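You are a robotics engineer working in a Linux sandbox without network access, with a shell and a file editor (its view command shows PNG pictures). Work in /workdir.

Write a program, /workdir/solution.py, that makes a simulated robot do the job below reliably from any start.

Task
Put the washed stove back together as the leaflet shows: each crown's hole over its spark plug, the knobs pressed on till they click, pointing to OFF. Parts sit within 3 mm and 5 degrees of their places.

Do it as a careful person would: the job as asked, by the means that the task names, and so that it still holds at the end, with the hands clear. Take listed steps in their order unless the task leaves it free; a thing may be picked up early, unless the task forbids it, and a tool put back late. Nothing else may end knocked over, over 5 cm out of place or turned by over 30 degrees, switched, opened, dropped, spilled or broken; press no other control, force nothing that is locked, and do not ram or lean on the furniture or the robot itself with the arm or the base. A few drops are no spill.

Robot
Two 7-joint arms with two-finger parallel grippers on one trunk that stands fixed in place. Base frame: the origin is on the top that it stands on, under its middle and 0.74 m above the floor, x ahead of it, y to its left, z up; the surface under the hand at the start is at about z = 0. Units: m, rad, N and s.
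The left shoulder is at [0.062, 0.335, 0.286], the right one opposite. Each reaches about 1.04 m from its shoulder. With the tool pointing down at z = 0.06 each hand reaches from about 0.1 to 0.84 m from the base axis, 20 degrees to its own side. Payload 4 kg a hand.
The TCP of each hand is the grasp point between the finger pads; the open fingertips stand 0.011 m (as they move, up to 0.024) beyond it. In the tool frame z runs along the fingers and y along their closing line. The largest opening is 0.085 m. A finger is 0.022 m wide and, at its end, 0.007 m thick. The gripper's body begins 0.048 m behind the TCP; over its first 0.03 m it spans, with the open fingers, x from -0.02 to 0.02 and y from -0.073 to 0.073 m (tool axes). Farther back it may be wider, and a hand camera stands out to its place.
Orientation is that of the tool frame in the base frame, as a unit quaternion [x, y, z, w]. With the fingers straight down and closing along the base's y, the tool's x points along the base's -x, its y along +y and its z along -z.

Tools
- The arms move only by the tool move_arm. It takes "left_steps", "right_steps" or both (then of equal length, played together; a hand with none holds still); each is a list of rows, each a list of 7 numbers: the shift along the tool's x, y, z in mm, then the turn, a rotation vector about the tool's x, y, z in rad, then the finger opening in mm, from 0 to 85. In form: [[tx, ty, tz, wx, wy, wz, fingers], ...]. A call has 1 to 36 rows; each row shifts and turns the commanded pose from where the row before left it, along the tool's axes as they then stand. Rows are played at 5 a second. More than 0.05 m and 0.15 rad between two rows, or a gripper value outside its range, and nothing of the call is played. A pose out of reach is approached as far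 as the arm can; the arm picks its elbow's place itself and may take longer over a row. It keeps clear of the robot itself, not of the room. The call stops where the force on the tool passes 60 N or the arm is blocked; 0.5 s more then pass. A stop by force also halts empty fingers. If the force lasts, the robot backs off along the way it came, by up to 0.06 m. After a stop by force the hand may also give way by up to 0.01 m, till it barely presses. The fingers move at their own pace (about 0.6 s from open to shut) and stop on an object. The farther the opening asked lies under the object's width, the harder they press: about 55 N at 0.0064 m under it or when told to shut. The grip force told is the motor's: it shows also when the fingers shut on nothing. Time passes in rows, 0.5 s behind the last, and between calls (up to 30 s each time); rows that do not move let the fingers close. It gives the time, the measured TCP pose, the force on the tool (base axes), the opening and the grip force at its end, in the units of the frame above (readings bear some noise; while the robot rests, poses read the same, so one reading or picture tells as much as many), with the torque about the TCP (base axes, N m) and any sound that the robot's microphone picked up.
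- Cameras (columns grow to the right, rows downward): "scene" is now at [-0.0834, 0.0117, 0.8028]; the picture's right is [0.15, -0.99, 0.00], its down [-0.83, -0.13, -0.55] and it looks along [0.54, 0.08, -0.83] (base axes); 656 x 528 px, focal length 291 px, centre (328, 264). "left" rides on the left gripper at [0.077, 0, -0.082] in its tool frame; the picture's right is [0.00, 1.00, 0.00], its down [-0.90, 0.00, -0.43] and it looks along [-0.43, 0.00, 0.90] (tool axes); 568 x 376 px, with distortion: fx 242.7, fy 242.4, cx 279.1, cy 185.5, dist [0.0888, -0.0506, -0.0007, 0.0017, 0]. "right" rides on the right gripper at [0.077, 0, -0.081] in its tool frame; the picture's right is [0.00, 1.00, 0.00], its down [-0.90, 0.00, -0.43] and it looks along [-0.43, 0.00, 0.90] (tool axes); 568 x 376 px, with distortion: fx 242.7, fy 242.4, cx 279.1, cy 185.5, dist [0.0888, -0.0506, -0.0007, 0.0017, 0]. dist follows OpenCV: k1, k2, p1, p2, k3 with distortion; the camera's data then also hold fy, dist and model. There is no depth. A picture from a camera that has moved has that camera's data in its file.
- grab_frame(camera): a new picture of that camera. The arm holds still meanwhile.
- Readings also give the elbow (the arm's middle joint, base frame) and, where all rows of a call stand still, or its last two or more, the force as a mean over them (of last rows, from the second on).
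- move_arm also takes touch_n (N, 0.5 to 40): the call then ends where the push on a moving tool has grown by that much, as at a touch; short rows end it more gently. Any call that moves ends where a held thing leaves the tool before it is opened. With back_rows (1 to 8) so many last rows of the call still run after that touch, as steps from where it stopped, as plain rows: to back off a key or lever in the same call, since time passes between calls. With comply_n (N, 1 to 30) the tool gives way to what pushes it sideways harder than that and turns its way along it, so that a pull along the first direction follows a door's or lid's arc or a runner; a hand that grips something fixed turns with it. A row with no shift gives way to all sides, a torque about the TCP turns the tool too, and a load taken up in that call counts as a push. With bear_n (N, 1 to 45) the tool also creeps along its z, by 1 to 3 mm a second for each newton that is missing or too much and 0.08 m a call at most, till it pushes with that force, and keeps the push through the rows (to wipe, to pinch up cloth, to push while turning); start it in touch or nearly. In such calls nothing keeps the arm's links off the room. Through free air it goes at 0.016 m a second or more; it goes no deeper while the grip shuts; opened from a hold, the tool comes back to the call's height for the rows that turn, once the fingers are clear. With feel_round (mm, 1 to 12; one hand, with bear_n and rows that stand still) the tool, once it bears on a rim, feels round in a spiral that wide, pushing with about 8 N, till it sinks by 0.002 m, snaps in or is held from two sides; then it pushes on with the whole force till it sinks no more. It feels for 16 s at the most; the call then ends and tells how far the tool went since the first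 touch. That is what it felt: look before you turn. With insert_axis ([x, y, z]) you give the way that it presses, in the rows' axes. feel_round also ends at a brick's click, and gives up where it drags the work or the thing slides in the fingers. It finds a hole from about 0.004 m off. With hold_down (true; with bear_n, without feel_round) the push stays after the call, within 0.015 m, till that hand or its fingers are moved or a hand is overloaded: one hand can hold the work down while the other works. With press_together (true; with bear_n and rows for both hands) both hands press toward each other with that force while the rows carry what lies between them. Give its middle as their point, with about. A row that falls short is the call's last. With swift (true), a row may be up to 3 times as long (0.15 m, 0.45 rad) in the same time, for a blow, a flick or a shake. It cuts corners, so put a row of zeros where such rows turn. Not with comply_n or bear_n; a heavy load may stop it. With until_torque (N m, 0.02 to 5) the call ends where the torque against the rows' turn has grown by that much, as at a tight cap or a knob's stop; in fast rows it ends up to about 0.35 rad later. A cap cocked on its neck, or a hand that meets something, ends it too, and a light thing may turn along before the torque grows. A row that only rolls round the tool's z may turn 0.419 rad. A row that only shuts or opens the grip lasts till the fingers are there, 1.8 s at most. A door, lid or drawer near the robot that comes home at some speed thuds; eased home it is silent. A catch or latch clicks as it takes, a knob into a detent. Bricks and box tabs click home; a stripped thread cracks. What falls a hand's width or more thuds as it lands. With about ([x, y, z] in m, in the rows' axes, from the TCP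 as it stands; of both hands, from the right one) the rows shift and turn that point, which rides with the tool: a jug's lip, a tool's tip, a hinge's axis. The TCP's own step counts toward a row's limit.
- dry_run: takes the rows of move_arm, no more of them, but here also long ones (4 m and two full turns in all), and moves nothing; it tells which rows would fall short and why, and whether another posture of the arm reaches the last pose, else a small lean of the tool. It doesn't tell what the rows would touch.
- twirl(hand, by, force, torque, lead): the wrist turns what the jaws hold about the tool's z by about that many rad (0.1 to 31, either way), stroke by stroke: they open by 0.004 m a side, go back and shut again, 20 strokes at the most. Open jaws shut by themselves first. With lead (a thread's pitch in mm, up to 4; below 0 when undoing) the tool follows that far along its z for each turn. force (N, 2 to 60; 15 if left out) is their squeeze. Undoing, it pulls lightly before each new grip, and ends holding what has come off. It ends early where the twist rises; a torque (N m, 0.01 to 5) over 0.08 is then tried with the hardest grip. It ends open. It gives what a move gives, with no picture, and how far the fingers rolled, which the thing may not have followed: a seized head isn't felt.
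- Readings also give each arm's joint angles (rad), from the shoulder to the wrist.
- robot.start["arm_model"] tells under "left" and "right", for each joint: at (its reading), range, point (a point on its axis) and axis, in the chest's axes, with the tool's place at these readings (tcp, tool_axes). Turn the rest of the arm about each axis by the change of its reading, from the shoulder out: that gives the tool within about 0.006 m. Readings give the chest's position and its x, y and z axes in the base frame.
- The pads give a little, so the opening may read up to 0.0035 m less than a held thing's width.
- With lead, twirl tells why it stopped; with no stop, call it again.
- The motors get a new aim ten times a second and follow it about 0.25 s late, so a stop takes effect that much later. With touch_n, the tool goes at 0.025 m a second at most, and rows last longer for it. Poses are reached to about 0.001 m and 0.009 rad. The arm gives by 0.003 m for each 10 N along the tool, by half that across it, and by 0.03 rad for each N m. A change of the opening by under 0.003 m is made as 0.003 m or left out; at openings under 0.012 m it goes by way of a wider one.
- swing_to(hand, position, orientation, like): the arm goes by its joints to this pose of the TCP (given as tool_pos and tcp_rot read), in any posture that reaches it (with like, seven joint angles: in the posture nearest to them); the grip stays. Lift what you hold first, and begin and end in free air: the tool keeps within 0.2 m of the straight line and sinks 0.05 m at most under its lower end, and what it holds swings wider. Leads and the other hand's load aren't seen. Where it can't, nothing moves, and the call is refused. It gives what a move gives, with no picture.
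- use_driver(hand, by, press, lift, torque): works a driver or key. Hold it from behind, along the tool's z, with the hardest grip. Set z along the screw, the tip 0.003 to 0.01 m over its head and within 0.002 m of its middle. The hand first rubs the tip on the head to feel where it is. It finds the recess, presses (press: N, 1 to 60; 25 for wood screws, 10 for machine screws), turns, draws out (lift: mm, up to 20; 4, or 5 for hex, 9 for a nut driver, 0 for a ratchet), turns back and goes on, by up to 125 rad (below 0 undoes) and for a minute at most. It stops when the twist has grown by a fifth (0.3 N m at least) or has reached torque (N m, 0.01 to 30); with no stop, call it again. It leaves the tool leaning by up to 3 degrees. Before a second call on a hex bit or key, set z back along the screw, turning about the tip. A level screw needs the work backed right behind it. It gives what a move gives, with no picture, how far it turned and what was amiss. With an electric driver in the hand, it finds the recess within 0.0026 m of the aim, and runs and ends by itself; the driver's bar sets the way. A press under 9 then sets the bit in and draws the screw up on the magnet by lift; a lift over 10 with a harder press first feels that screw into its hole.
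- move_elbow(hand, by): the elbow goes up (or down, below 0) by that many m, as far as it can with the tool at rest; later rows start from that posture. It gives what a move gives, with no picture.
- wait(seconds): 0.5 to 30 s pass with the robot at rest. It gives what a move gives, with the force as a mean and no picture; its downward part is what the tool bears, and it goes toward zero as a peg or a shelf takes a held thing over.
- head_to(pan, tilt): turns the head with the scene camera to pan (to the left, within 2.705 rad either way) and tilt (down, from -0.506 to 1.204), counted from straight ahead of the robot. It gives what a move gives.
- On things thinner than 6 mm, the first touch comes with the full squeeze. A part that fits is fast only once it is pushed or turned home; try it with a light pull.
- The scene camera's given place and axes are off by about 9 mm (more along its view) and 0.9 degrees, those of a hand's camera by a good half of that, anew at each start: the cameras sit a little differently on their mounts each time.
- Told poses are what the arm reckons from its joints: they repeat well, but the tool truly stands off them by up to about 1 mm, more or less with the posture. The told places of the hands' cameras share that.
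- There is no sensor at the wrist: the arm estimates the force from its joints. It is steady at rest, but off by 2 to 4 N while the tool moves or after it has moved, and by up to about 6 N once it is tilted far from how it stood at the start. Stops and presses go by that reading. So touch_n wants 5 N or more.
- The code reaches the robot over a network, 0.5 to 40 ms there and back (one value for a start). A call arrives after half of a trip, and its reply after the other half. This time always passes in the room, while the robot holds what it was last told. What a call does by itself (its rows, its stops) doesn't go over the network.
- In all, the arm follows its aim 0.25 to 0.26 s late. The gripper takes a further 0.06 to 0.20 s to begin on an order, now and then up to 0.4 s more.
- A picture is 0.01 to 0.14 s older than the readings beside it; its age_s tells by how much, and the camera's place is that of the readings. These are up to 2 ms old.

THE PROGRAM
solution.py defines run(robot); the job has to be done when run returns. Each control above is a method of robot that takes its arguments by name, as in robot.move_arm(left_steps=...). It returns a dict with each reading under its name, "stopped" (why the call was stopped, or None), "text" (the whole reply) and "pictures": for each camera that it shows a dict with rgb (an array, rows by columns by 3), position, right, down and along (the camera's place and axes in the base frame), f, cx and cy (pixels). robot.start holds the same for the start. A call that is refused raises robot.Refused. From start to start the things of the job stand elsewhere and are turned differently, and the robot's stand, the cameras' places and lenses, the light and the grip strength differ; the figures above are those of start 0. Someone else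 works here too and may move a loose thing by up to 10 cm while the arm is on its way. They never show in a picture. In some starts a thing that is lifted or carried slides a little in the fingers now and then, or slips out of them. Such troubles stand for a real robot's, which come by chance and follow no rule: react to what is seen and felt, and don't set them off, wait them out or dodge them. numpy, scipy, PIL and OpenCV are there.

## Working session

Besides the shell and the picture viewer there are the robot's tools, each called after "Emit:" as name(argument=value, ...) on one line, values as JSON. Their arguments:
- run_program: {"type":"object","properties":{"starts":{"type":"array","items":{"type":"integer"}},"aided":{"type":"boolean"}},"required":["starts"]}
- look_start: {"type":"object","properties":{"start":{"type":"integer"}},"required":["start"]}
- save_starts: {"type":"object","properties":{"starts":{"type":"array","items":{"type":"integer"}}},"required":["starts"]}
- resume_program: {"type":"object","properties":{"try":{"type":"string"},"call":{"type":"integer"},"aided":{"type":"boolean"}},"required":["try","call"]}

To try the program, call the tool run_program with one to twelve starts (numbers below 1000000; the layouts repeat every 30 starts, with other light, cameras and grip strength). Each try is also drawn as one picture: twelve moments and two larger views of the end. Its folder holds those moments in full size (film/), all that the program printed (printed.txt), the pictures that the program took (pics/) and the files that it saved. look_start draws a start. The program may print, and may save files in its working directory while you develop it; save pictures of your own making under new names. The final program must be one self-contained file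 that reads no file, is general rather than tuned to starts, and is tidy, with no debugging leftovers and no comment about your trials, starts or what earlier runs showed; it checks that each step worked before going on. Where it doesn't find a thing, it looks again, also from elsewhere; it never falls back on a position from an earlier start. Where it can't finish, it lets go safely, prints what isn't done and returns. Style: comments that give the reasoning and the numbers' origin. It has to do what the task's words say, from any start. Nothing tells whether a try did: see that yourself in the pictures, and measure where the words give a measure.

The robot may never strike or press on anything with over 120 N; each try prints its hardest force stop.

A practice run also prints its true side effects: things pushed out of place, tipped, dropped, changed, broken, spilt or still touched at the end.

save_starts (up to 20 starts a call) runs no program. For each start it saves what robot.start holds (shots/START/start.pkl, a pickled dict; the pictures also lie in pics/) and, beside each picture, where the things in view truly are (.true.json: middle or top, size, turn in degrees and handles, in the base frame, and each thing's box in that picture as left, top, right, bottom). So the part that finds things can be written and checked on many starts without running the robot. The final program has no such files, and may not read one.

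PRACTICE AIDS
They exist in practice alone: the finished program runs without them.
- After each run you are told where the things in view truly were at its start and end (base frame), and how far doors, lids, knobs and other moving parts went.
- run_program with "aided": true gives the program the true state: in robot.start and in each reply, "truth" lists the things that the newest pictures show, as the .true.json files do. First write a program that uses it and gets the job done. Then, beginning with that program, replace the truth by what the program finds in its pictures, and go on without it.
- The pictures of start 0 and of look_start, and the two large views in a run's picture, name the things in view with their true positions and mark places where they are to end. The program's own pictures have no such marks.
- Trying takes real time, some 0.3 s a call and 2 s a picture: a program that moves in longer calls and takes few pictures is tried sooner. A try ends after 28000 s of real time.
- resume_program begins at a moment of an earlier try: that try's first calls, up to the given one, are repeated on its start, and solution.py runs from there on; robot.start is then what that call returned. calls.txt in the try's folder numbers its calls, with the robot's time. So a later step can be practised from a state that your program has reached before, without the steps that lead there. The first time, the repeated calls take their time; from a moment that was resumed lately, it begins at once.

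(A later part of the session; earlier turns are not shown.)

View /workdir/m.png

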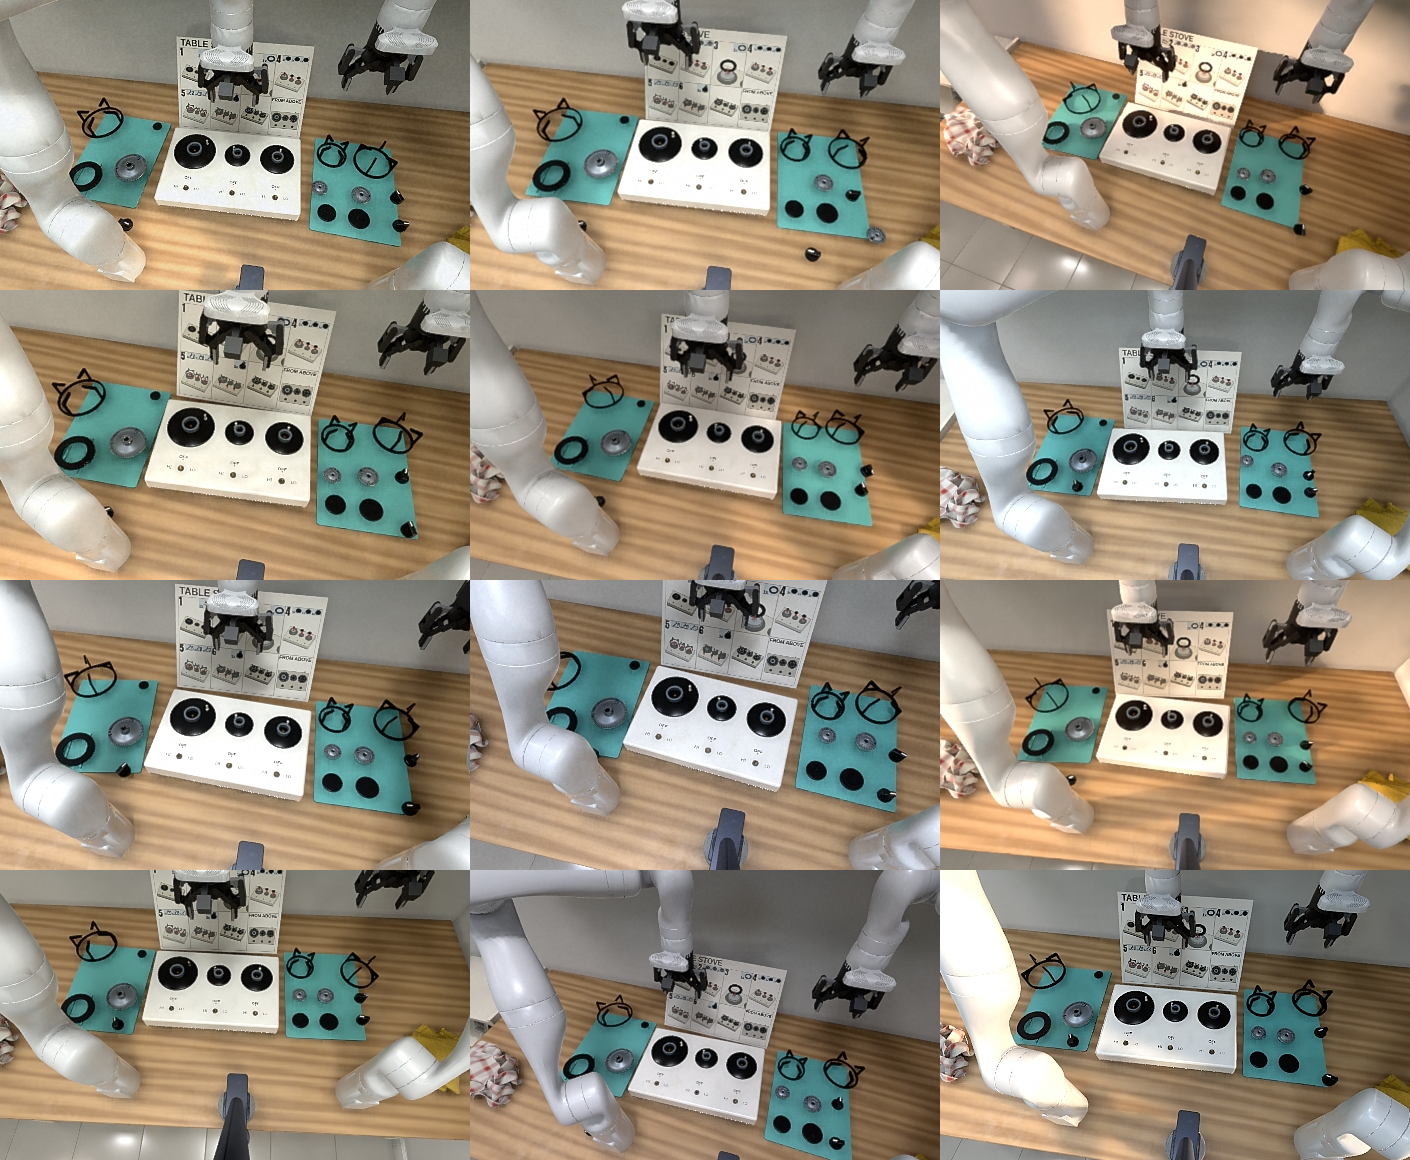

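```bash
cd /workdir; cat > tab2.py <<'E'
import json,glob,collections,numpy as np
import matplotlib
E
python3 -c "import matplotlib" ; awk '/^==/{print; next} {gsub(/[\[\],]/,""); printf "%s:(%s %s %s y%s t%s) ", $1,$2,$3,$10,$8,$9} /^29 /{print ""}' tab.txt | sed -n '/small stove crown/,$p' | grep -v -e '^== stove leaflet' | cut -c1-3500
```

```text
== small stove crown 40
0:(0.342 -0.175 0.008 y62.0 t0) 1:(0.229 -0.405 0.0 y127.0 t0) 2:(0.349 -0.094 0.008 y96.0 t0) 3:(0.346 -0.178 0.008 y-16.0 t0) 4:(0.379 -0.195 0.008 y-81.0 t0) 5:(0.387 -0.188 0.008 y-89.0 t0) 6:(0.365 -0.19 0.008 y-110.0 t0) 7:(0.345 -0.213 0.008 y-33.0 t0) 8:(0.365 -0.19 0.008 y-110.0 t0) 9:(0.365 -0.19 0.008 y-110.0 t0) 10:(0.316 -0.133 0.008 y-63.0 t0) 11:(0.365 -0.19 0.008 y-110.0 t0) 12:(0.365 -0.14 0.008 y-110.0 t0) 13:(0.35 -0.159 0.008 y-176.0 t0) 14:(0.365 -0.19 0.008 y-110.0 t0) 15:(0.365 -0.19 0.008 y-110.0 t0) 16:(0.21 -0.157 0.0 y176.0 t0) 17:(0.245 -0.11 0.008 y23.0 t0) 18:(0.333 -0.16 0.008 y-178.0 t0) 19:(0.315 -0.14 0.008 y-110.0 t0) 20:(0.329 -0.068 0.008 y83.0 t0) 21:(0.365 -0.19 0.008 y-110.0 t0) 22:(0.263 -0.178 0.008 y32.0 t0) 23:(0.34 -0.182 0.008 y88.0 t0) 24:(0.312 -0.125 0.008 y52.0 t0) 25:(0.384 -0.175 0.008 y-77.0 t0) 26:(0.339 -0.184 0.008 y97.0 t0) 27:(0.315 -0.14 0.008 y-110.0 t0) 28:(0.319 -0.143 0.008 y-111.0 t0) 29:(0.376 -0.217 0.008 y87.0 t0) 
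== small stove cap 40
0:(0.267 -0.195 0.015 y-94.0 t0) 1:(0.275 -0.19 0.015 y-90.0 t0) 2:(0.275 -0.09 0.015 y-90.0 t0) 3:(0.267 -0.189 0.015 y-88.0 t0) 4:(0.273 -0.196 0.015 y-88.0 t0) 5:(0.276 -0.205 0.015 y-94.0 t0) 6:(0.275 -0.19 0.015 y-90.0 t0) 7:(0.24 -0.193 0.015 y-93.0 t0) 8:(0.275 -0.19 0.015 y-90.0 t0) 9:(0.275 -0.19 0.015 y-90.0 t0) 10:(0.214 -0.14 0.015 y-92.0 t0) 11:(0.275 -0.19 0.015 y-90.0 t0) 12:(0.275 -0.14 0.015 y-90.0 t0) 13:(0.275 -0.19 0.015 y-90.0 t0) 14:(0.275 -0.19 0.015 y-90.0 t0) 15:(0.275 -0.19 0.015 y-90.0 t0) 16:(0.275 -0.19 0.015 y-90.0 t0) 17:(0.175 -0.14 0.015 y-90.0 t0) 18:(0.213 -0.156 0.015 y-91.0 t0) 19:(0.225 -0.14 0.015 y-90.0 t0) 20:(0.225 -0.09 0.015 y-90.0 t0) 21:(0.275 -0.19 0.015 y-90.0 t0) 22:(0.175 -0.19 0.015 y-90.0 t0) 23:(0.275 -0.19 0.015 y-90.0 t0) 24:(0.225 -0.14 0.015 y-90.0 t0) 25:(0.275 -0.19 0.015 y-90.0 t0) 26:(0.273 -0.191 0.015 y-90.0 t0) 27:(0.225 -0.14 0.015 y-90.0 t0) 28:(0.229 -0.141 0.015 y-91.0 t0) 29:(0.269 -0.233 0.015 y-93.0 t0) 
== small trivet 40
0:(0.476 -0.219 0.008 y-109.0 t0) 1:(0.485 -0.2 0.008 y-105.0 t0) 2:(0.523 -0.095 0.008 y173.0 t0) 3:(0.478 -0.193 0.008 y-103.0 t0) 4:(0.531 -0.216 0.008 y96.0 t0) 5:(0.484 -0.23 0.008 y-109.0 t0) 6:(0.485 -0.2 0.008 y-105.0 t0) 7:(0.449 -0.213 0.008 y-108.0 t0) 8:(0.485 -0.2 0.008 y-105.0 t0) 9:(0.485 -0.2 0.008 y-105.0 t0) 10:(0.423 -0.158 0.008 y-107.0 t0) 11:(0.485 -0.2 0.008 y-105.0 t0) 12:(0.485 -0.15 0.008 y-105.0 t0) 13:(0.485 -0.2 0.008 y-105.0 t0) 14:(0.485 -0.2 0.008 y-105.0 t0) 15:(0.485 -0.2 0.008 y-105.0 t0) 16:(0.485 -0.2 0.008 y-105.0 t0) 17:(0.417 -0.15 0.008 y166.0 t0) 18:(0.443 -0.159 0.008 y83.0 t0) 19:(0.435 -0.15 0.008 y-105.0 t0) 20:(0.435 -0.1 0.008 y-105.0 t0) 21:(0.506 -0.206 0.008 y105.0 t0) 22:(0.385 -0.2 0.008 y-105.0 t0) 23:(0.485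 -0.2 0.008 y-105.0 t0) 24:(0.435 -0.15 0.008 y-105.0 t0) 25:(0.485 -0.2 0.008 y-105.0 t0) 26:(0.483 -0.202 0.008 y-105.0 t0) 27:(0.435 -0.15 0.008 y-105.0 t0) 28:(0.485 -0.173 0.008 y-153.0 t0) 29:(0.478 -0.254 0.008 y-108.0 t0) 
== medium stove crown 40
0:(0.333 -0.296 0.008 y-97.0 t0) 1:(0.365 -0.275 0.008 y60.0 t0) 2:(0.365 -0.175 0.008 y60.0 t0) 3:(0.36 -0.271 0.008 y62.0 t0) 4:(0.375 -0.278 0.008 y-164.0 t0) 5:(0.359 -0.297 0.008 y56.0 t0) 6:(0.365 -0.275 0.008 y60.0 t0) 7:(0.347 -0.314 0.008 y-98.0 t0) 8:(0.365 -0.275 0.008 y60.0 t0) 9:(0.365 -0.275 0.008 y60.0 t0) 10:(0.3 -0.229 0.008 y58.0 t0) 11:(0.365 -0.275 0.008 y60.0 t0) 12:(0.365 -0.225 0.008 y60.0 t0) 13:(0.365 -0.275 0.008 y60.0 t0) 14:(0.365 -0.275 0.008 y60.0 t0) 15:(0.365 -0.313 0.008 y8.0 t0) 16:(0.365 -0.275 0.008 y60.0 t0) 17:(0.265 -0.225 0.008 y60.0 t0) 18:(0.328 -0.249 0.008 y-76.0 t0) 19:(0.315 -0.225 0.008 y60.0 t0) 20:(0.315 -0.175 0.008 y60.0 t0) 21:(0.365 -0.275 0.008 y60.0 t0) 22:(0.265 -0.275 0.008 y60.0 t0) 23:(0.365 -0.275 0.008 y60.0 t0) 24:(0.315 -0.225 0.008 y60.0 t0) 25:(0.367 -0.318 0.008 y-97.0 t0) 26:(0.362 -0.277 0.008 y60.0 t0) 27:(0.315 -0.225 0.008 y60.0 t0) 28:(0.337 -0.272 0.008 y-107.0 t0) 29:(0.354 -0.323 0.008 y57.0 t0) 
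== medium stove cap 40
0:(0.261 -0.285 0.015 y-94.0 t0) 1:(0.275 -0.28 0.015 y-90.0 t0) 2:(0.275 -0.18 0.015 y-90.0 t0) 3:(0.27 -0.279 0.015 y-88.0 t0) 4:(0.276 -0.286 0.015 y-88.0 t0) 5:(0.269 -0.295 0.015 y-94.0 t0) 6:(0.275 -0.28 0.015 y-90.0 t0) 7:(0.235 -0.283 0.015 y-93.0 t0) 8:(0.275 -0.28 0.015 y-90.0 t0) 9:(0.275 -0.28 0.015 y-90.0 t0) 10:(0.21 -0.23 0.015 y-92.0 t0) 11:(0.275 -0.28 0.015 y-90.0 t0) 12:(0.275 -0.23 0.015 y-90.0 t0) 13:(0.275 -0.28 0.015 y-90.0 t0) 14:(0.275 -0.28 0.015 y-90.0 t0) 15:(0.275 -0.28 0.015 y-90.0 t0) 16:(0.275 -0.28 0.015 y-90.0 t0) 17:(0.175 -0.23 0.015 y-90.0 t0) 18:(0.211 -0.246 0.015 y-91.0 t0) 19:(0.225 -0.23 0.015 y-90.0 t0) 20:(0.225 -0.18 0.015 y-90.0 t0) 21:(0.275 -0.28 0.015 y-90.0 t0) 22:(0.175 -0.28 0.015 y-90.0 t0) 23:(0.275 -0.28 0.015 y-90.0 t0) 24:(0.225 -0.23 0.015 y-90.0 t0) 25:(0.275 -0.28 0.015 y-90.0 t0) 26:(0.272 -0.281 0.015 y-90.0 t0) 27:(0.225 -0.23 0.015 y-90.0 t0) 28:(0.227 -0.231 0.015 y-91.0 t0) 29:(0.264 -0.323 0.015 y-93.0 t0) 
== medium trivet 40
0:(0.464 -0.348 0.008 y-74.0 t0) 1:(0.492 -0.363 0.008 y-104.0 t0) 2:(0.535 -0.257 -0.001 y-115.0 t6) 3:(0.515 -0.355 -0.002 y-60.0 t7) 4:(0.546 -0.344 -0.002 y-92.0 t7) 5:(0.492 -0.394 0.008 y49.0 t0) 6:(0.496 -0.374 0.008 y179.0 t0) 7:(0.478 -0.351 0.008 y-93.0 t0) 8:(0.508 -0.402 -0.002 y-52.0 t6) 9:(0.468 -0.4 0.0 y-2.0 t8) 10:(0.45 -0.331 -0.002 y54.0 t6) 11:(0.521 -0.37 -0.002 y153.0 t6) 12:(0.498 -0.358 -0.002 y-25.0 t6) 13:(0.5 -0.341 0.008 y79.0 t0) 14:(0.52 -0.401 0.0 y117.0 t5) 15:(0.519 -0.376 0.0 y-51.0 t6) 16:(0.482 -0.33 0.008 y-70.0 t0) 17:(0.414 -0.347 -0.001 y7.0 t6) 18:(0.465 -0.354 -0.002 y-97.0 t5) 19:(0.493 -0.304 -0.002 y-180.0 t6) 20:(0.432 -0.23 0.008 y-70.0 t0) 21:(0.529 -0.357 -0.003 y-166.0 t7) 22:(0.442 -0.383 -0.002 y75.0 t5) 23:(0.527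 -0.398 -0.002 y78.0 t5) 24:(0.448 -0.316 0.008 y-101.0 t0) 25:(0.49 -0.403 -0.002 y-108.0 t7) 26:(0.479 -0.332 0.008 y-70.0 t0) 27:(0.478 -0.354 -0.002 y-111.0 t5) 28:(0.455 -0.354 -0.002 y-8.0 t6) 29:(0.48 -0.452 -0.001 y174.0 t7) 
== stove knob 114
0:(0.159 0.37 0.0 y164.0 t0) 0:(0.343 -0.404 0.008 y-67.0 t0) 0:(0.257 -0.398 0.008 y-178.0 t0) 1:(0.15 0.386 0.0 y-160.0 t0) 1:(0.159 -0.236 0.0 y-9.0 t0) 1:(0.341 -0.358 0.008 y5.0 t0) 2:(0.362 -0.307 -0.001 y-13.0 t18) 2:(0.217 -0.3 -0.003 y-70.0 t22) 3:(0.141 0.375 0.0 y-147.0 t0) 3:(0.381 -0.367 0.008 y-102.0 t0) 3:(0.235 -0.37 0.008 y-72.0 t0) 4:(0.152 0.378 0.0 y-3.0 t0) 4:(0.395 -0.403 -0.002 y105.0 t26) 4:(0.327 -0.379 0.008 y-71.0 t0) 5:(0.246 0.386 0.008 y-67.0 t0) 5:(0.35 -0.398 0.008 y38.0 t0) 5:(0.287 -0.391 0.008 y-163.0 t0) 6:(0.227 0.365 0.008 y-116.0 t0) 6:(0.376 -0.407 -0.002 y-132.0 t17) 6:(0.235 -0.383 0.008 y3.0 t0) 7:(0.155 0.393 -0.002 y19.0 t22) 7:(0.329 -0.399 0.008 y159.0 t0) 7:(0.212 -0.367 0.008 y-178.0 t0) 8:(0.17 0.387 0.0 y-162.0 t0) 8:(0.356 -0.38 0.008 y-178.0 t0) 8:(0.275 -0.365 0.008 y-40.0 t0) 9:(0.235 0.384 0.008 y-68.0 t0) 9:(0.368 -0.392 0.008 y179.0 t0) 9:(0.288 -0.388 0.008 y-10.0 t0) 10:(0.325 -0.311 0.008 y-99.0 t0) 10:(0.201 -0.299 0.008 y3.0 t0) 11:(0.259 0.391 0.008 y-64.0 t0) 11:(0.399 -0.389 0.008 y25.0 t0) 11:(0.24 -0.394 0.008 y-12.0 t0) 12:(0.246 0.448 0.008 y-66.0 t0) 12:(0.341 -0.352 -0.003 y144.0 t25) 12:(0.239 -0.296 0.008 y108.0 t0) 13:(0.207 0.398 -0.001 y-86.0 t22) 13:(0.355 -0.36 0.008 y-125.0 t0) 13:(0.27 -0.407 -0.002 y-42.0 t18) 14:(0.206 0.398 -0.002 y-162.0 t24) 14:(0.355 -0.36 0.008 y-125.0 t0) 14:(0.263 -0.361 0.008 y74.0 t0) 15:(0.212 0.389 -0.001 y-6.0 t17) 15:(0.323 -0.403 -0.002 y-160.0 t22) 15:(0.232 -0.382 0.008 y-105.0 t0) 16:(0.178 0.406 0.0 y-124.0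 t0) 16:(0.37 -0.206 0.008 y-180.0 t0) 16:(0.294 -0.408 -0.001 y170.0 t17) 17:(0.0 0.43 0.0 y-142.0 t0) 17:(0.255 -0.31 0.008 y-125.0 t0) 17:(0.147 -0.344 0.008 y-85.0 t0) 18:(0.028 0.42 0.0 y-105.0 t0) 18:(0.289 -0.328 0.008 y-126.0 t0) 18:(0.17 -0.345 0.008 y116.0 t0) 19:(0.191 0.435 0.008 y-65.0 t0) 19:(0.393 -0.332 0.008 y-72.0 t0) 19:(0.232 -0.343 0.008 y-135.0 t0) 20:(0.218 -0.254 0.008 y69.0 t0) 20:(0.159 -0.211 0.0 y-89.0 t19) 21:(0.254 0.392 0.008 y-59.0 t0) 21:(0.31 -0.375 0.008 y-46.0 t0) 21:(0.247 -0.355 0.008 y-130.0 t0) 22:(0.145 0.375 0.008 y-65.0 t0) 22:(0.266 -0.406 -0.001 y-10.0 t19) 23:(0.385 -0.356 0.008 y74.0 t0) 23:(0.207 -0.381 -0.002 y-153.0 t17) 24:(0.005 0.411 0.0 y-43.0 t0) 24:(0.289 -0.301 0.008 y-23.0 t0) 24:(0.225 -0.315 0.008 y-40.0 t0) 25:(0.169 0.402 0.0 y-138.0 t0) 25:(0.47 -0.294 0.008 y3.0 t0) 25:(0.223 -0.359 0.008 y-46.0 t0) 26:(0.177 0.391 0.0 y99.0 t0) 26:(0.366 -0.385 0.008 y9.0 t0) 26:(0.263 -0.39 0.008 y48.0 t0) 27:(0.019 0.424 0.0 y1.0 t0) 27:(0.291 -0.316 0.008 y108.0 t0) 27:(0.225 -0.315 0.008 y-40.0 t0) 28:(0.059 0.448 0.0 y-162.0 t0) 28:(0.306 -0.355 -0.003 y23.0 t26) 28:(0.172 -0.336 0.008 y100.0 t0) 29:(0.21 0.353 -0.002 y-52.0 t15) 
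29:(0.3 -0.439 0.008 y46.0 t0) 
29:(0.24 -0.39 0.008 y89.0 t0) 
0:(0.625 0.098 0.0 y-89.0 t0) 1:(0.64 0.09 0.0 y-90.0 t0) 2:(0.64 0.19 0.0 y-90.0 t0) 3:(0.64 0.096 0.0 y-90.0 t0) 4:(0.644 0.096 0.0 y-91.0 t0) 5:(0.609 0.071 0.0 y-89.0 t0) 6:(0.64 0.09 0.0 y-90.0 t0) 7:(0.59 0.09 0.0 y-90.0 t0) 8:(0.631 0.109 0.0 y-88.0 t0) 9:(0.64 0.09 0.0 y-90.0 t0) 10:(0.589 0.142 0.0 y-92.0 t0) 11:(0.624 0.09 0.0 y-88.0 t0) 12:(0.641 0.153 0.0 y-89.0 t0) 13:(0.642 0.096 0.0 y-88.0 t0) 14:(0.647 0.105 0.0 y-90.0 t0) 15:(0.628 0.093 0.0 y-88.0 t0) 16:(0.638 0.097 0.0 y-91.0 t0) 17:(0.533 0.151 0.0 y-91.0 t0) 18:(0.594 0.128 0.0 y-90.0 t0) 19:(0.58 0.158 0.0 y-90.0 t0) 20:(0.59 0.19 0.0 y-90.0 t0) 21:(0.625 0.096 0.0 y-92.0 t0) 22:(0.54 0.09 0.0 y-90.0 t0) 23:(0.64 0.09 0.0 y-90.0 t0) 24:(0.598 0.136 0.0 y-90.0 t0) 25:(0.64 0.09 0.0 y-90.0 t0) 26:(0.636 0.102 0.0 y-93.0 t0) 27:(0.59 0.14 0.0 y-90.0 t0) 28:(0.59 0.14 0.0 y-90.0 t0) 29:(0.634 0.044 0.0 y-91.0 t0) 
== teal trivet board 40
0:(0.371 -0.282 0.0 y-94.0 t0) 1:(0.385 -0.27 0.0 y-90.0 t0) 2:(0.385 -0.17 0.0 y-90.0 t0) 3:(0.38 -0.266 0.0 y-88.0 t0) 4:(0.385 -0.272 0.0 y-88.0 t0) 5:(0.38 -0.293 0.0 y-94.0 t0) 6:(0.385 -0.27 0.0 y-90.0 t0) 7:(0.346 -0.278 0.0 y-93.0 t0) 8:(0.385 -0.27 0.0 y-90.0 t0) 9:(0.385 -0.27 0.0 y-90.0 t0) 10:(0.321 -0.225 0.0 y-92.0 t0) 11:(0.385 -0.27 0.0 y-90.0 t0) 12:(0.385 -0.22 0.0 y-90.0 t0) 13:(0.385 -0.27 0.0 y-90.0 t0) 14:(0.385 -0.27 0.0 y-90.0 t0) 15:(0.385 -0.27 0.0 y-90.0 t0) 16:(0.385 -0.27 0.0 y-90.0 t0) 17:(0.285 -0.22 0.0 y-90.0 t0) 18:(0.321 -0.239 0.0 y-91.0 t0) 19:(0.335 -0.22 0.0 y-90.0 t0) 20:(0.335 -0.17 0.0 y-90.0 t0) 21:(0.385 -0.27 0.0 y-90.0 t0) 22:(0.285 -0.27 0.0 y-90.0 t0) 23:(0.385 -0.27 0.0 y-90.0 t0) 24:(0.335 -0.22 0.0 y-90.0 t0) 25:(0.385 -0.27 0.0 y-90.0 t0) 26:(0.382 -0.272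 0.0 y-90.0 t0) 27:(0.335 -0.22 0.0 y-90.0 t0) 28:(0.337 -0.224 0.0 y-91.0 t0) 29:(0.375 -0.319 0.0 y-93.0 t0) 
== teal burner board 2
10:(0.331 0.507 0.0 y-89.0 t0) Traceback (most recent call last):
  File "<string>", line 1, in <module>
    import matplotlib
ModuleNotFoundError: No module named 'matplotlib'
```

```bash
mkdir -p /workdir/dev; cd /workdir; cat > dev/base.py <<'E'
import numpy as np, cv2, pickle
from scipy.spatial.transform import Rotation as Rot
DOWN=np.array([[-1.,0,0],[0,1,0],[0,0,-1]])
def Rz(a): return Rot.from_rotvec([0,0,a]).as_matrix()
def Ry(a): return Rot.from_rotvec([0,a,0]).as_matrix()
def Rx(a): return Rot.from_rotvec([a,0,0]).as_matrix()
class Bot:
    def __init__(s,robot):
        s.r=robot; s.last=robot.start; s.open={'left':85,'right':85}; s.n=0
    def pose(s,h):
        return np.array(s.last[h+'_tool_pos']),Rot.from_quat(s.last[h+'_tcp_rot']).as_matrix()
    def rows(s,h,p,R,step=0.04,turn=0.14,g=None):
        p0,R0=s.pose(h); p=np.array(p,float)
        w=Rot.from_matrix(R0.T@R).as_rotvec()
        n=max(1,int(np.ceil(max(np.linalg.norm(p-p0)/step,np.linalg.norm(w)/turn))))
        rows=[];Rc=R0
        if g is not None: s.open[h]=g
        for i in range(n):
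            rows.append([*(Rc.T@(p-p0)/n*1000),*(w/n),s.open[h]])
            Rc=Rc@Rot.from_rotvec(w/n).as_matrix()
        return [[float(x) for x in r] for r in rows]
    def go(s,h,p,R=None,step=0.04,turn=0.14,g=None,**k):
        if R is None: R=s.pose(h)[1]
        rows=s.rows(h,p,R,step,turn,g)
        for i in range(0,len(rows),36):
            s.last=s.r.move_arm(**{h+'_steps':rows[i:i+36]},**k)
            if s.last['stopped']: print('STOP',s.last['stopped']);break
        q,Q=s.pose(h)
        print(h,'at',q.round(4),'err',((q-p)*1000).round(1),np.degrees(Rot.from_matrix(Q@R.T).as_rotvec()).round(2),'F',s.last[h+'_contact_force'],'w',s.last[h+'_gripper_width'],'t',s.last['t'],list(s.last.get('pictures',{}).keys()))
        return s.last
    def pic(s,c):
        r=s.r.grab_frame(camera=c)
        return r['pictures'][c]
def cam_pose(campos,yaw=0,pitch=0):
    """tool pose for a camera at campos, looking pitch rad forward of straight down"""
    R=Rz(yaw)@Ry(-(pitch-np.radians(25.5)))@DOWN
    return np.array(campos)-R@np.array([0.077,0,-0.082]),R
E
cat > dev/e1.py <<'E'
def run(robot):
    b=Bot(robot)
    p,R=cam_pose([0.36,0.098,0.30],0,np.radians(60))
    r=b.go('left',p,R); print(r['text']); print(r.keys())
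    b.pic('left')
    r=robot.grab_frame(camera='left'); print(r['text']); print(r.keys())
    for y in (0.23,0.098,-0.03):
        p,R=cam_pose([0.46,y,0.27],0,np.radians(58))
        b.go('left',p,R); b.pic('left')
    for y in (-0.03,0.098,0.23):
        p,R=cam_pose([0.42,y,0.21],0,np.radians(48))
        b.go('left',p,R); b.pic('left')
    p,R=cam_pose([0.35,0.093,0.36],0,0)
    b.go('left',p,R); b.pic('left')
    for y in (0.22,0.098,-0.03):
        p,R=cam_pose([0.37,y,0.24],0,np.radians(15))
        b.go('left',p,R); b.pic('left')
    for y in (-0.03,0.098,0.22):
        p,R=cam_pose([0.26,y,0.21],0,np.radians(15))
        b.go('left',p,R); b.pic('left')
    for c in ([0.29,0.41,0.2],[0.25,0.547,0.18],[0.44,0.58,0.22],[0.46,0.38,0.2]):
        p,R=cam_pose(c,0,np.radians(20))
        b.go('left',p,R); b.pic('left')
    for c in ([0.3,-0.2,0.17],[0.3,-0.296,0.17],[0.28,-0.40,0.17],[0.42,-0.3,0.21]):
        p,R=cam_pose(c,0,np.radians(20))
        b.go('right',p,R); b.pic('right')
E
cat dev/base.py dev/e1.py > solution.py
```

```text
(no output)
```

Emit:
run_program(starts=[0], aided=true)

```text
start 0: the program ran to its end; ended at 38 s after 45 calls; force stops 0; side effects: none; picture: runs/004_start0/film.png
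truly, at the start (base frame, m): table stove middle [0.365, 0.093, 0.045], turned -89.0 degrees; stove ring middle [0.288, 0.547, 0.019], turned -94.0 degrees; large stove crown middle [0.333, 0.411, 0.027], turned -19.0 degrees; centre stove cap middle [0.512, 0.38, 0.018], turned -94.0 degrees; large trivet middle [0.512, 0.583, 0.035], turned -42.0 degrees; small stove crown middle [0.342, -0.175, 0.019], turned 62.0 degrees; small stove cap middle [0.267, -0.195, 0.018], turned -94.0 degrees; small trivet middle [0.476, -0.219, 0.037], turned -109.0 degrees; medium stove crown middle [0.333, -0.296, 0.02], turned -97.0 degrees; medium stove cap middle [0.261, -0.285, 0.018], turned -94.0 degrees; medium trivet middle [0.464, -0.348, 0.037], turned -74.0 degrees; stove knob middle [0.159, 0.37, 0.014], turned 164.0 degrees; stove knob middle [0.343, -0.404, 0.022], turned -67.0 degrees; stove knob middle [0.257, -0.398, 0.022], turned -178.0 degrees; stove leaflet middle [0.625, 0.098, 0.133], turned -89.0 degrees; teal trivet board middle [0.371, -0.282, 0.009], turned -94.0 degrees
truly, at the end (base frame, m): table stove middle [0.365, 0.093, 0.045], turned -89.0 degrees; stove ring middle [0.288, 0.547, 0.019], turned -94.0 degrees; large stove crown middle [0.333, 0.411, 0.027], turned -19.0 degrees; centre stove cap middle [0.512, 0.38, 0.018], turned -94.0 degrees; large trivet middle [0.512, 0.583, 0.035], turned -42.0 degrees; small stove crown middle [0.342, -0.175, 0.019], turned 62.0 degrees; small stove cap middle [0.267, -0.195, 0.018], turned -94.0 degrees; small trivet middle [0.476, -0.219, 0.037], turned -109.0 degrees; medium stove crown middle [0.333, -0.296, 0.02], turned -97.0 degrees; medium stove cap middle [0.261, -0.285, 0.018], turned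 -94.0 degrees; medium trivet middle [0.464, -0.348, 0.037], turned -74.0 degrees; stove knob middle [0.159, 0.37, 0.014], turned 164.0 degrees; stove knob middle [0.343, -0.404, 0.022], turned -67.0 degrees; stove knob middle [0.257, -0.398, 0.022], turned -178.0 degrees; teal trivet board middle [0.371, -0.282, 0.009], turned -94.0 degrees; teal burner board middle [0.383, 0.474, 0.009], turned -94.0 degrees
ints allow a turn about the tool's z of", 'chest position', 'chest axes', 'head pan, tilt', 'truth', 'pictures'])
taken
dict_keys(['stopped', 'text', 'taken', 'truth', 'pictures'])
left at [0.5683 0.2295 0.2427] err [-0.7 -0.5  0.5] [-0.11 -0.13 -0.03] F [-1.1, -0.2, 0.8] w 0.0853 t 4.0 []
left at [0.5692 0.0969 0.2419] err [ 0.2 -1.1 -0.3] [-0.03 -0.13  0.11] F [-0.8, 0.6, -0.3] w 0.0853 t 5.3 []
left at [ 0.5699 -0.0278  0.2423] err [0.9 2.2 0.1] [-0.03 -0.13  0.11] F [-1.2, 0.4, 0.6] w 0.0853 t 7.5 []
left at [ 0.5226 -0.0301  0.1641] err [ 0.1 -0.1  0.4] [-0.13  0.01  0.09] F [0.4, -0.1, 0.8] w 0.0853 t 8.7 []
left at [0.5229 0.097  0.1636] err [ 0.4 -1.  -0.1] [0.31 0.13 0.18] F [-1.4, -0.7, 0.2] w 0.0853 t 10.8 []
left at [0.5227 0.2312 0.1629] err [ 0.2  1.2 -0.8] [-0.16 -0.1  -0.38] F [-0.1, 0.0, -0.9] w 0.0853 t 12.2 []
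left at [0.3856 0.0917 0.2545] err [ 1.4 -1.3  1.7] [-0.14 -0.09 -0.09] F [1.6, -0.5, -1.4] w 0.0853 t 14.1 []
left at [0.429  0.221  0.1443] err [-1.8  1.  -1. ] [0.03 0.41 0.34] F [0.9, -0.2, -1.4] w 0.0853 t 15.6 []
left at [0.4307 0.0969 0.1455] err [-0.1 -1.1  0.2] [ 0.45 -0.17 -0.16] F [-0.4, -0.7, -0.6] w 0.0853 t 17.0 []
left at [ 0.4302 -0.0287  0.1461] err [-0.6  1.3  0.8] [-0.25  0.28 -0.21] F [1.3, 0.1, 0.3] w 0.0853 t 19.1 []
left at [ 0.3213 -0.0312  0.1157] err [ 0.5 -1.2  0.4] [-0.11 -0.06  0.01] F [1.6, -0.3, -1.6] w 0.0853 t 21.1 []
left at [0.3205 0.0991 0.1147] err [-0.3  1.1 -0.6] [-0.33 -0.17  0.15] F [0.8, -0.1, 0.2] w 0.0853 t 22.4 []
left at [0.3202 0.219  0.1165] err [-0.6 -1.   1.2] [ 0.12 -0.06  0.1 ] F [0.7, -0.8, -0.4] w 0.0853 t 23.8 []
left at [0.3596 0.4103 0.1117] err [0.8 0.3 0.7] [0.01 0.   0.11] F [-0.2, -1.8, -0.2] w 0.0853 t 25.5 []
left at [0.3191 0.5478 0.0913] err [0.3 0.8 0.3] [0.01 0.   0.11] F [0.7, -0.9, -1.4] w 0.0853 t 27.1 []
left at [0.5086 0.5782 0.1314] err [-0.2 -1.8  0.4] [ 0.1   0.   -0.35] F [0.3, -1.4, 0.5] w 0.0853 t 29.4 []
left at [0.5289 0.3803 0.1107] err [ 0.1  0.3 -0.3] [0.35 0.12 0.21] F [1.1, 1.6, -1.5] w 0.0853 t 31.3 []
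right at [ 0.3688 -0.1998  0.0813] err [0.  0.2 0.3] [-0.13 -0.11 -0.22] F [0.3, -0.2, 1.3] w 0.0853 t 33.6 []
right at [ 0.3693 -0.296   0.0809] err [ 0.5  0.  -0.1] [ 0.02 -0.23  0.34] F [1.0, 0.8, 0.3] w 0.0853 t 35.0 []
right at [ 0.3478 -0.4     0.0807] err [-1.   0.  -0.3] [ 0.45  0.46 -0.25] F [2.0, 0.8, -0.4] w 0.0853 t 36.3 []
right at [ 0.4889 -0.2994  0.1202] err [ 0.1  0.6 -0.8] [-0.21  0.    0.35] F [-0.6, -0.5, 0.5] w 0.0853 t 38.0 []
```

```bash
cd /workdir/runs/004_start0; ls . pics | tr '\n' ' '; head -c 2500 printed.txt; head -8 calls.txt
```

```text
.: calls.txt film film.png pics printed.txt solution.py  pics: 000_left.json 000_left.png 000_right.json 000_right.png 000_scene.json 000_scene.png 002_left.json 002_left.png 003_left.json 003_left.png 005_left.json 005_left.png 008_left.json 008_left.png 010_left.json 010_left.png 012_left.json 012_left.png 015_left.json 015_left.png 017_left.json 017_left.png 019_left.json 019_left.png 021_left.json 021_left.png 024_left.json 024_left.png 026_left.json 026_left.png 028_left.json 028_left.png 031_left.json 031_left.png 033_left.json 033_left.png 035_left.json 035_left.png 037_left.json 037_left.png 040_left.json 040_left.png 042_left.json 042_left.png 044_right.json 044_right.png 047_right.json 047_right.png 049_right.json 049_right.png 051_right.json 051_right.png left at [0.47   0.0978 0.2758] err [ 0.1 -0.2 -0.2] [ 0.21  0.2  -0.29] F [-1.4, 0.2, 0.4] w 0.0853 t 1.6 []
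t: 1.6
left_tool_pos: [0.47, 0.0978, 0.2758]
left_tcp_rot: [0.003, 0.956, 0.001, 0.295]
left_contact_force: [-1.4, 0.2, 0.4]
left_wrist_torque: [0.16, -0.09, -0.14]
left_gripper_width: 0.0853
left_finger_force: 0.1
left_joint angles: [0.625, 0.166, -0.171, 1.977, 0.731, 0.688, 1.857]
left_elbow: [0.1181, 0.295, 0.701]
right_tool_pos: [0.4135, -0.2014, 0.3664]
right_tcp_rot: [0.0, 1.0, 0.0, 0.0]
right_contact_force: [0.1, 0.1, 0.0]
right_wrist_torque: [0.04, 0.0, 0.0]
right_gripper_width: 0.0853
right_finger_force: 0.0
right_joint angles: [-0.539, 0.375, -1.279, 1.478, 0.358, 1.552, 2.416]
right_elbow: [0.182, -0.415, 0.68]
left joints allow a turn about the tool's z of: [1.222, -5.061]
chest position: [0.0002, -0.0001, 0.2859]
chest axes: [[1.0, 0.0, 0.0], [0.0, 1.0, 0.0], [0.0, 0.0, 1.0]]
head pan, tilt: [0.152, 0.988]
dict_keys(['stopped', 'text', 't', 'left_tool_pos', 'left_tcp_rot', 'left_contact_force', 'left_wrist_torque', 'left_gripper_width', 'left_finger_force', 'left_joint angles', 'left_elbow', 'right_tool_pos', 'right_tcp_rot', 'right_contact_force', 'right_wrist_torque', 'right_gripper_width', 'right_finger_force', 'right_joint angles', 'right_elbow', "left joints allow a turn about the tool's z of", 'chest position', 'chest axes', 'head pan, tilt', 'truth', 'pictures'])
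taken
dict_keys(['stopped', 'text', 'taken', 'truth', 'pictures'])
left at [0.5683 0.2295 0.2427] err [-0.7 -0.5  0.5] [-0.11 -0.13 -0.03] F [-1.1, -0.2, 0.8] w 0.0853 t 4.0 []
left at [0.5692 0.0969 0.2419] err [ 0.2 -1.1 -0.3] [-0.03 -0.13  0.11] F [-0.8, 0.6, -0.3] w 0.0853 t 5.3 []
left at [ 0.5699 -0.0278  0.2423] err [0.9 2.2 0.1] [-0.03 -0.13  0.11] F [-1.2, 0.4, 0.6] w 0.0853 t 7.5 []
left at [ 0.5226 -0.0301  0.1641] err [ 0.1 -0.1  0.4] [-0.13  0.01  0.09] F [0.4, -0.1, 0.8] w 0.0853 t 8.7 []
left at [0.5229 0.097  0.1636] err [ 0.4 -1.  -0.1] [0.31 0.13 0.18] F [-1.4, -0.7, 0.2] w 0.0853 t 10.8 []
left at [0.5227 0.2312 0.1629] err [ 0.2  1.2 -0.8] [-0.16 -0.1  -0.38] F [-0.1, 0.0, -0.9] w 0.0853 t 12.2 []
left at [0.3856 0.0917 0.2545] err [ 1.4 -1.3  1.7] [-0.14 -0.09 -0.09] F [1.6, -0.5, -1.4] w 0.0853 t 14.1 []
left at [0.429  0.221  0.1443] err [-1.8  1.  -1. ] [0.03 0.41 0.34] F [0.9, -0.2, -1.4] w 0.0853 t 15.6 []
left at [0.4307 0.0969 0.1455] err [-0.1 -1.1  0.2] [ 0.45 -0.17 -0.16] F [-0.4, -0.7, -0.6] w 0.0853 t 17.0 []
left at [ 0.4302 -0.0287  0.1 1.6 s move_arm
2 1.6 s grab_frame
3 1.7 s grab_frame
4 4.0 s move_arm
5 4.0 s grab_frame
6 5.3 s move_arm
7 5.4 s grab_frame
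8 7.5 s move_arm
```

```bash
cd /workdir; cat > dev/mont.py <<'E'
import sys,cv2,numpy as np
# usage: mont.py out cols scale rot files...
out,cols,sc,rot=sys.argv[1],int(sys.argv[2]),float(sys.argv[3]),int(sys.argv[4])
ims=[]
for f in sys.argv[5:]:
    im=cv2.imread(f)
    if rot: im=im[::-1,::-1].copy()
    im=cv2.resize(im,None,fx=sc,fy=sc,interpolation=cv2.INTER_CUBIC if sc>1 else cv2.INTER_AREA)
    cv2.putText(im,f.split('/')[-1][:-4],(4,14),0,0.5,(0,0,255),1)
    ims.append(im)
h=max(i.shape[0] for i in ims);w=max(i.shape[1] for i in ims)
ims=[cv2.copyMakeBorder(i,0,h-i.shape[0],0,w-i.shape[1],0) for i in ims]
while len(ims)%cols: ims.append(np.zeros_like(ims[0]))
cv2.imwrite(out,np.vstack([np.hstack(ims[i:i+cols]) for i in range(0,len(ims),cols)]))
E
P=runs/004_start0/pics; python3 dev/mont.py m.png 1 2.5 1 $P/002_left.png;  python3 dev/mont.py m2.png 2 1.7 1 $P/0{05,10,17,12}_left.png
```

```text
(no output)
```

View /workdir/m.png

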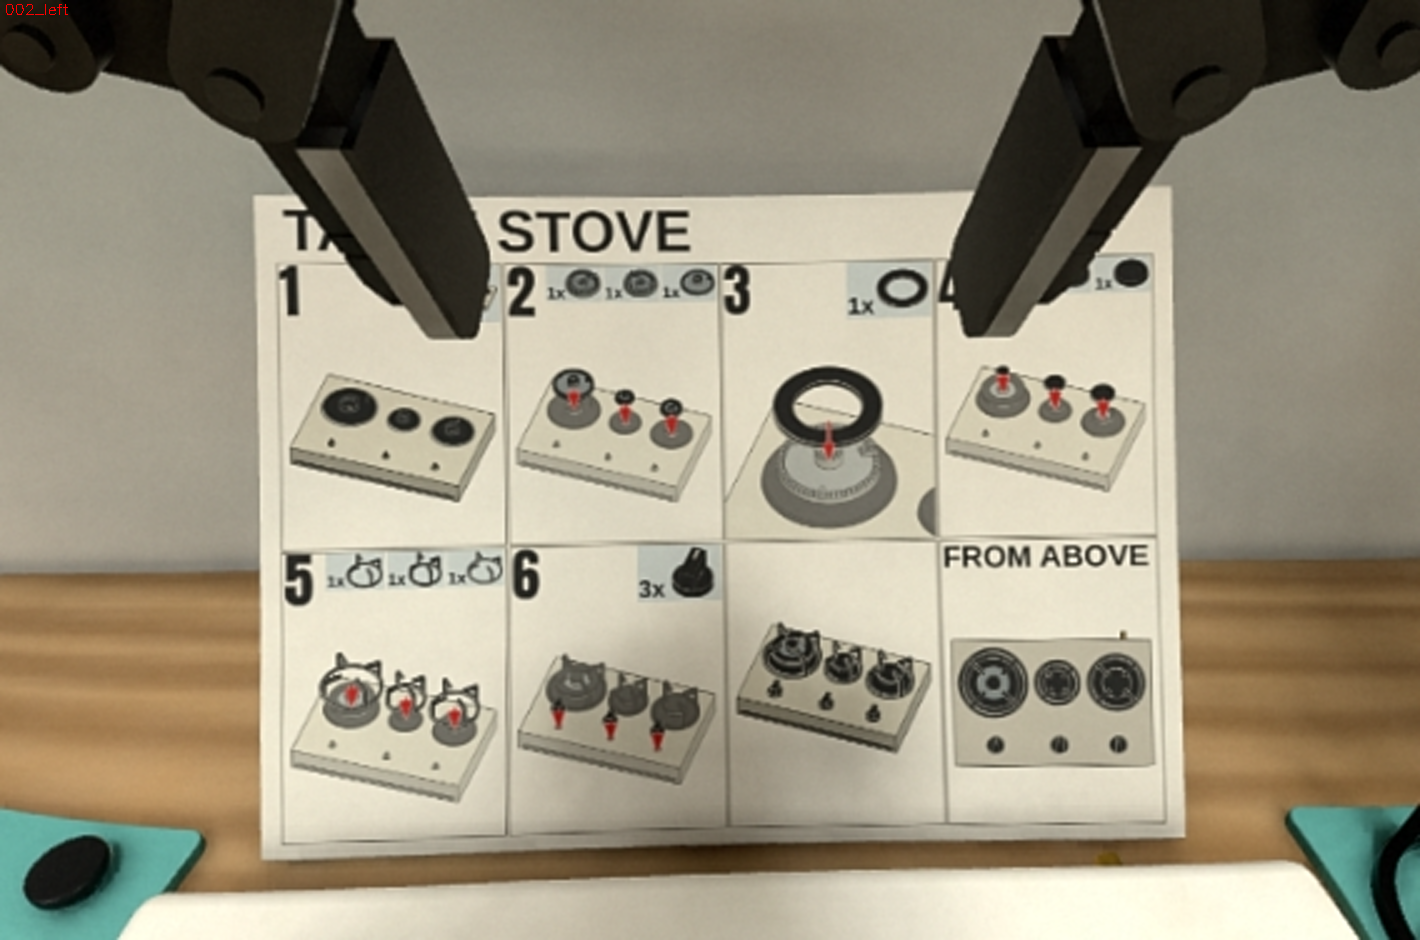

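View /workdir/m2.png

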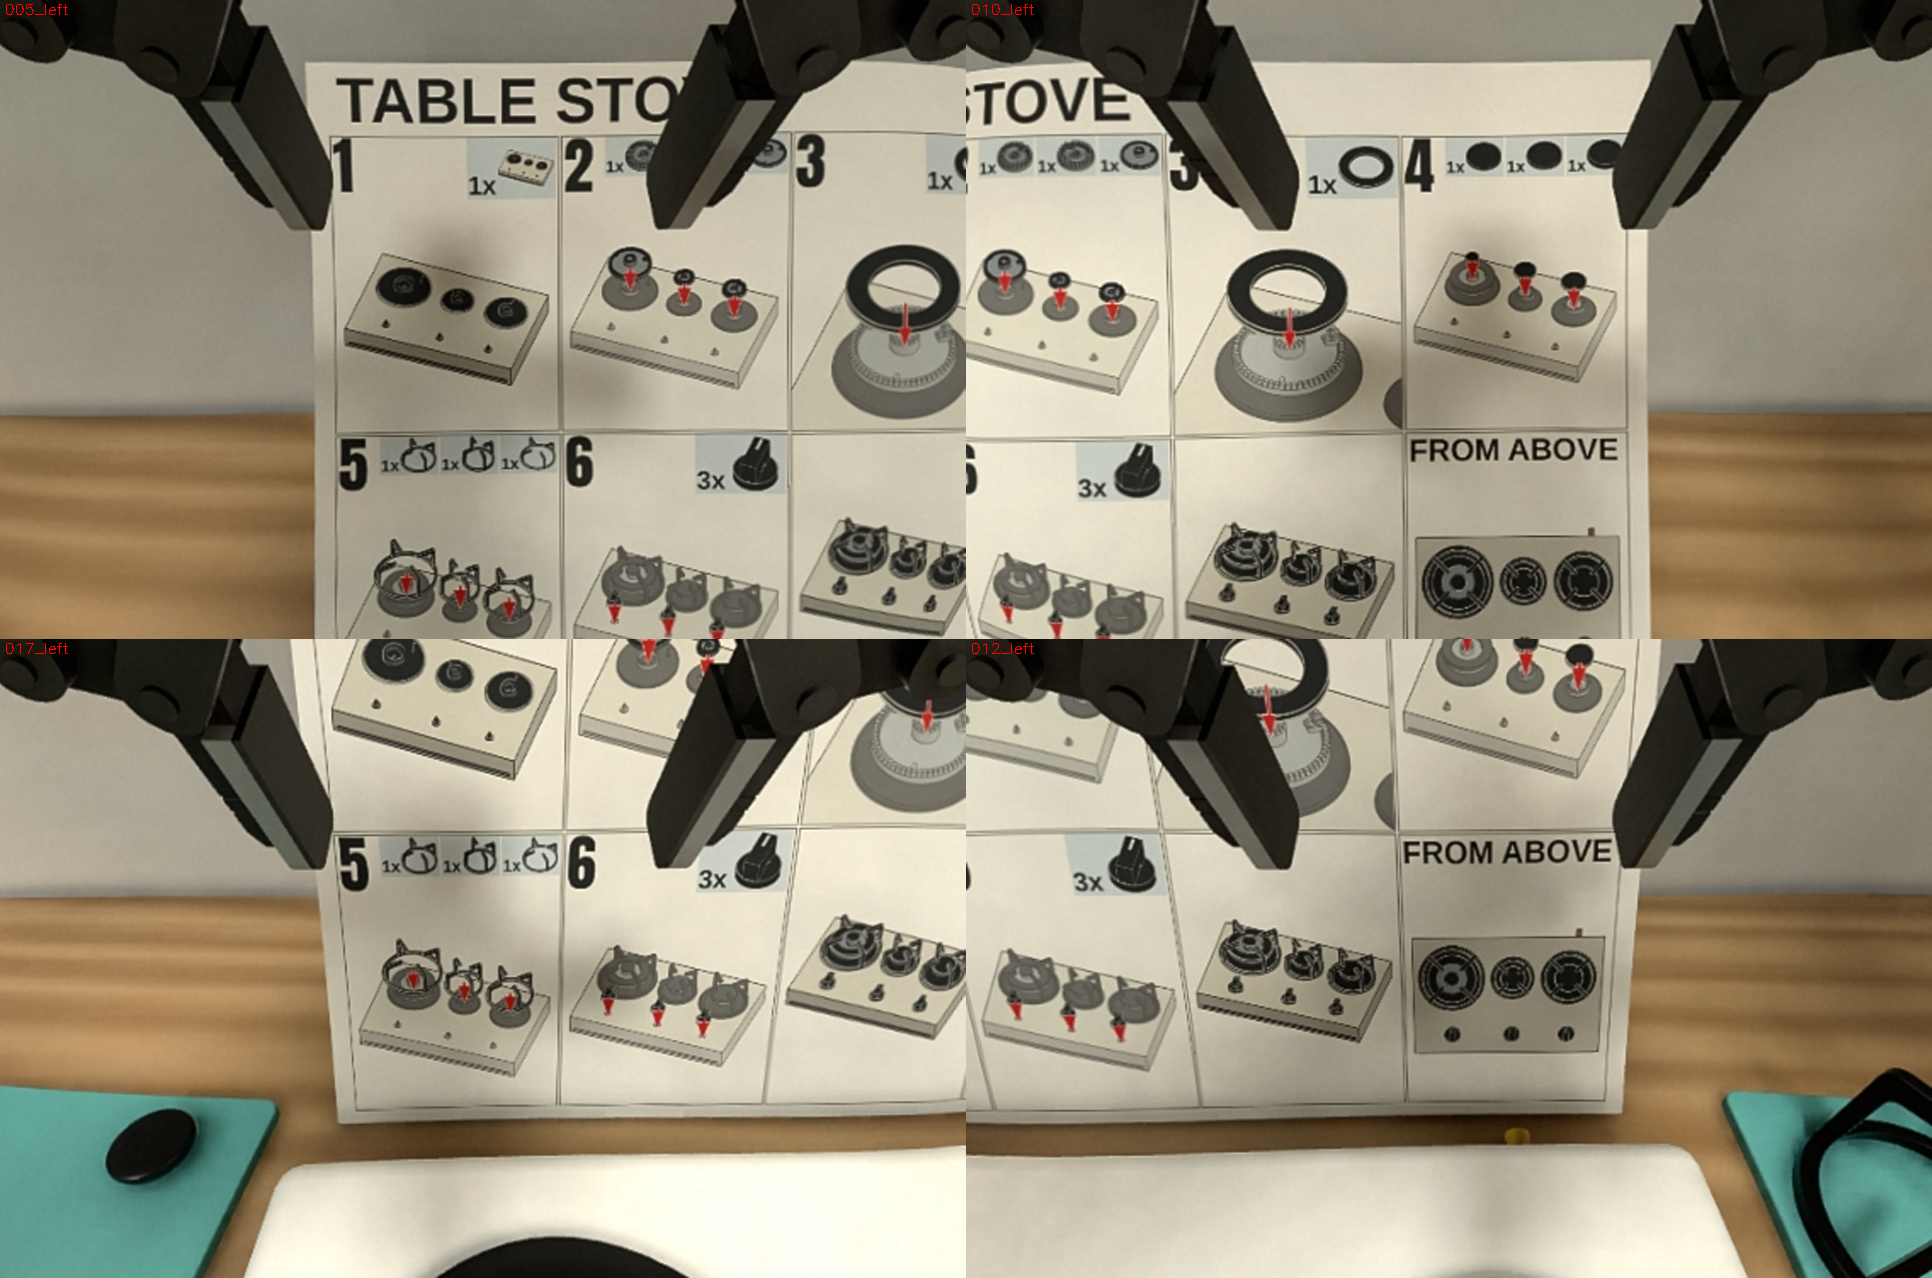

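```bash
cd /workdir; P=runs/004_start0/pics; python3 dev/mont.py m.png 2 1.7 1 $P/0{19,21,24,26,28,33}_left.png;  python3 dev/mont.py m2.png 2 1.7 1 $P/0{35,37,40,42}_left.png; python3 dev/mont.py m3.png 2 1.7 1 $P/0{44,47,49,51}_right.png
```

```text
(no output)
```

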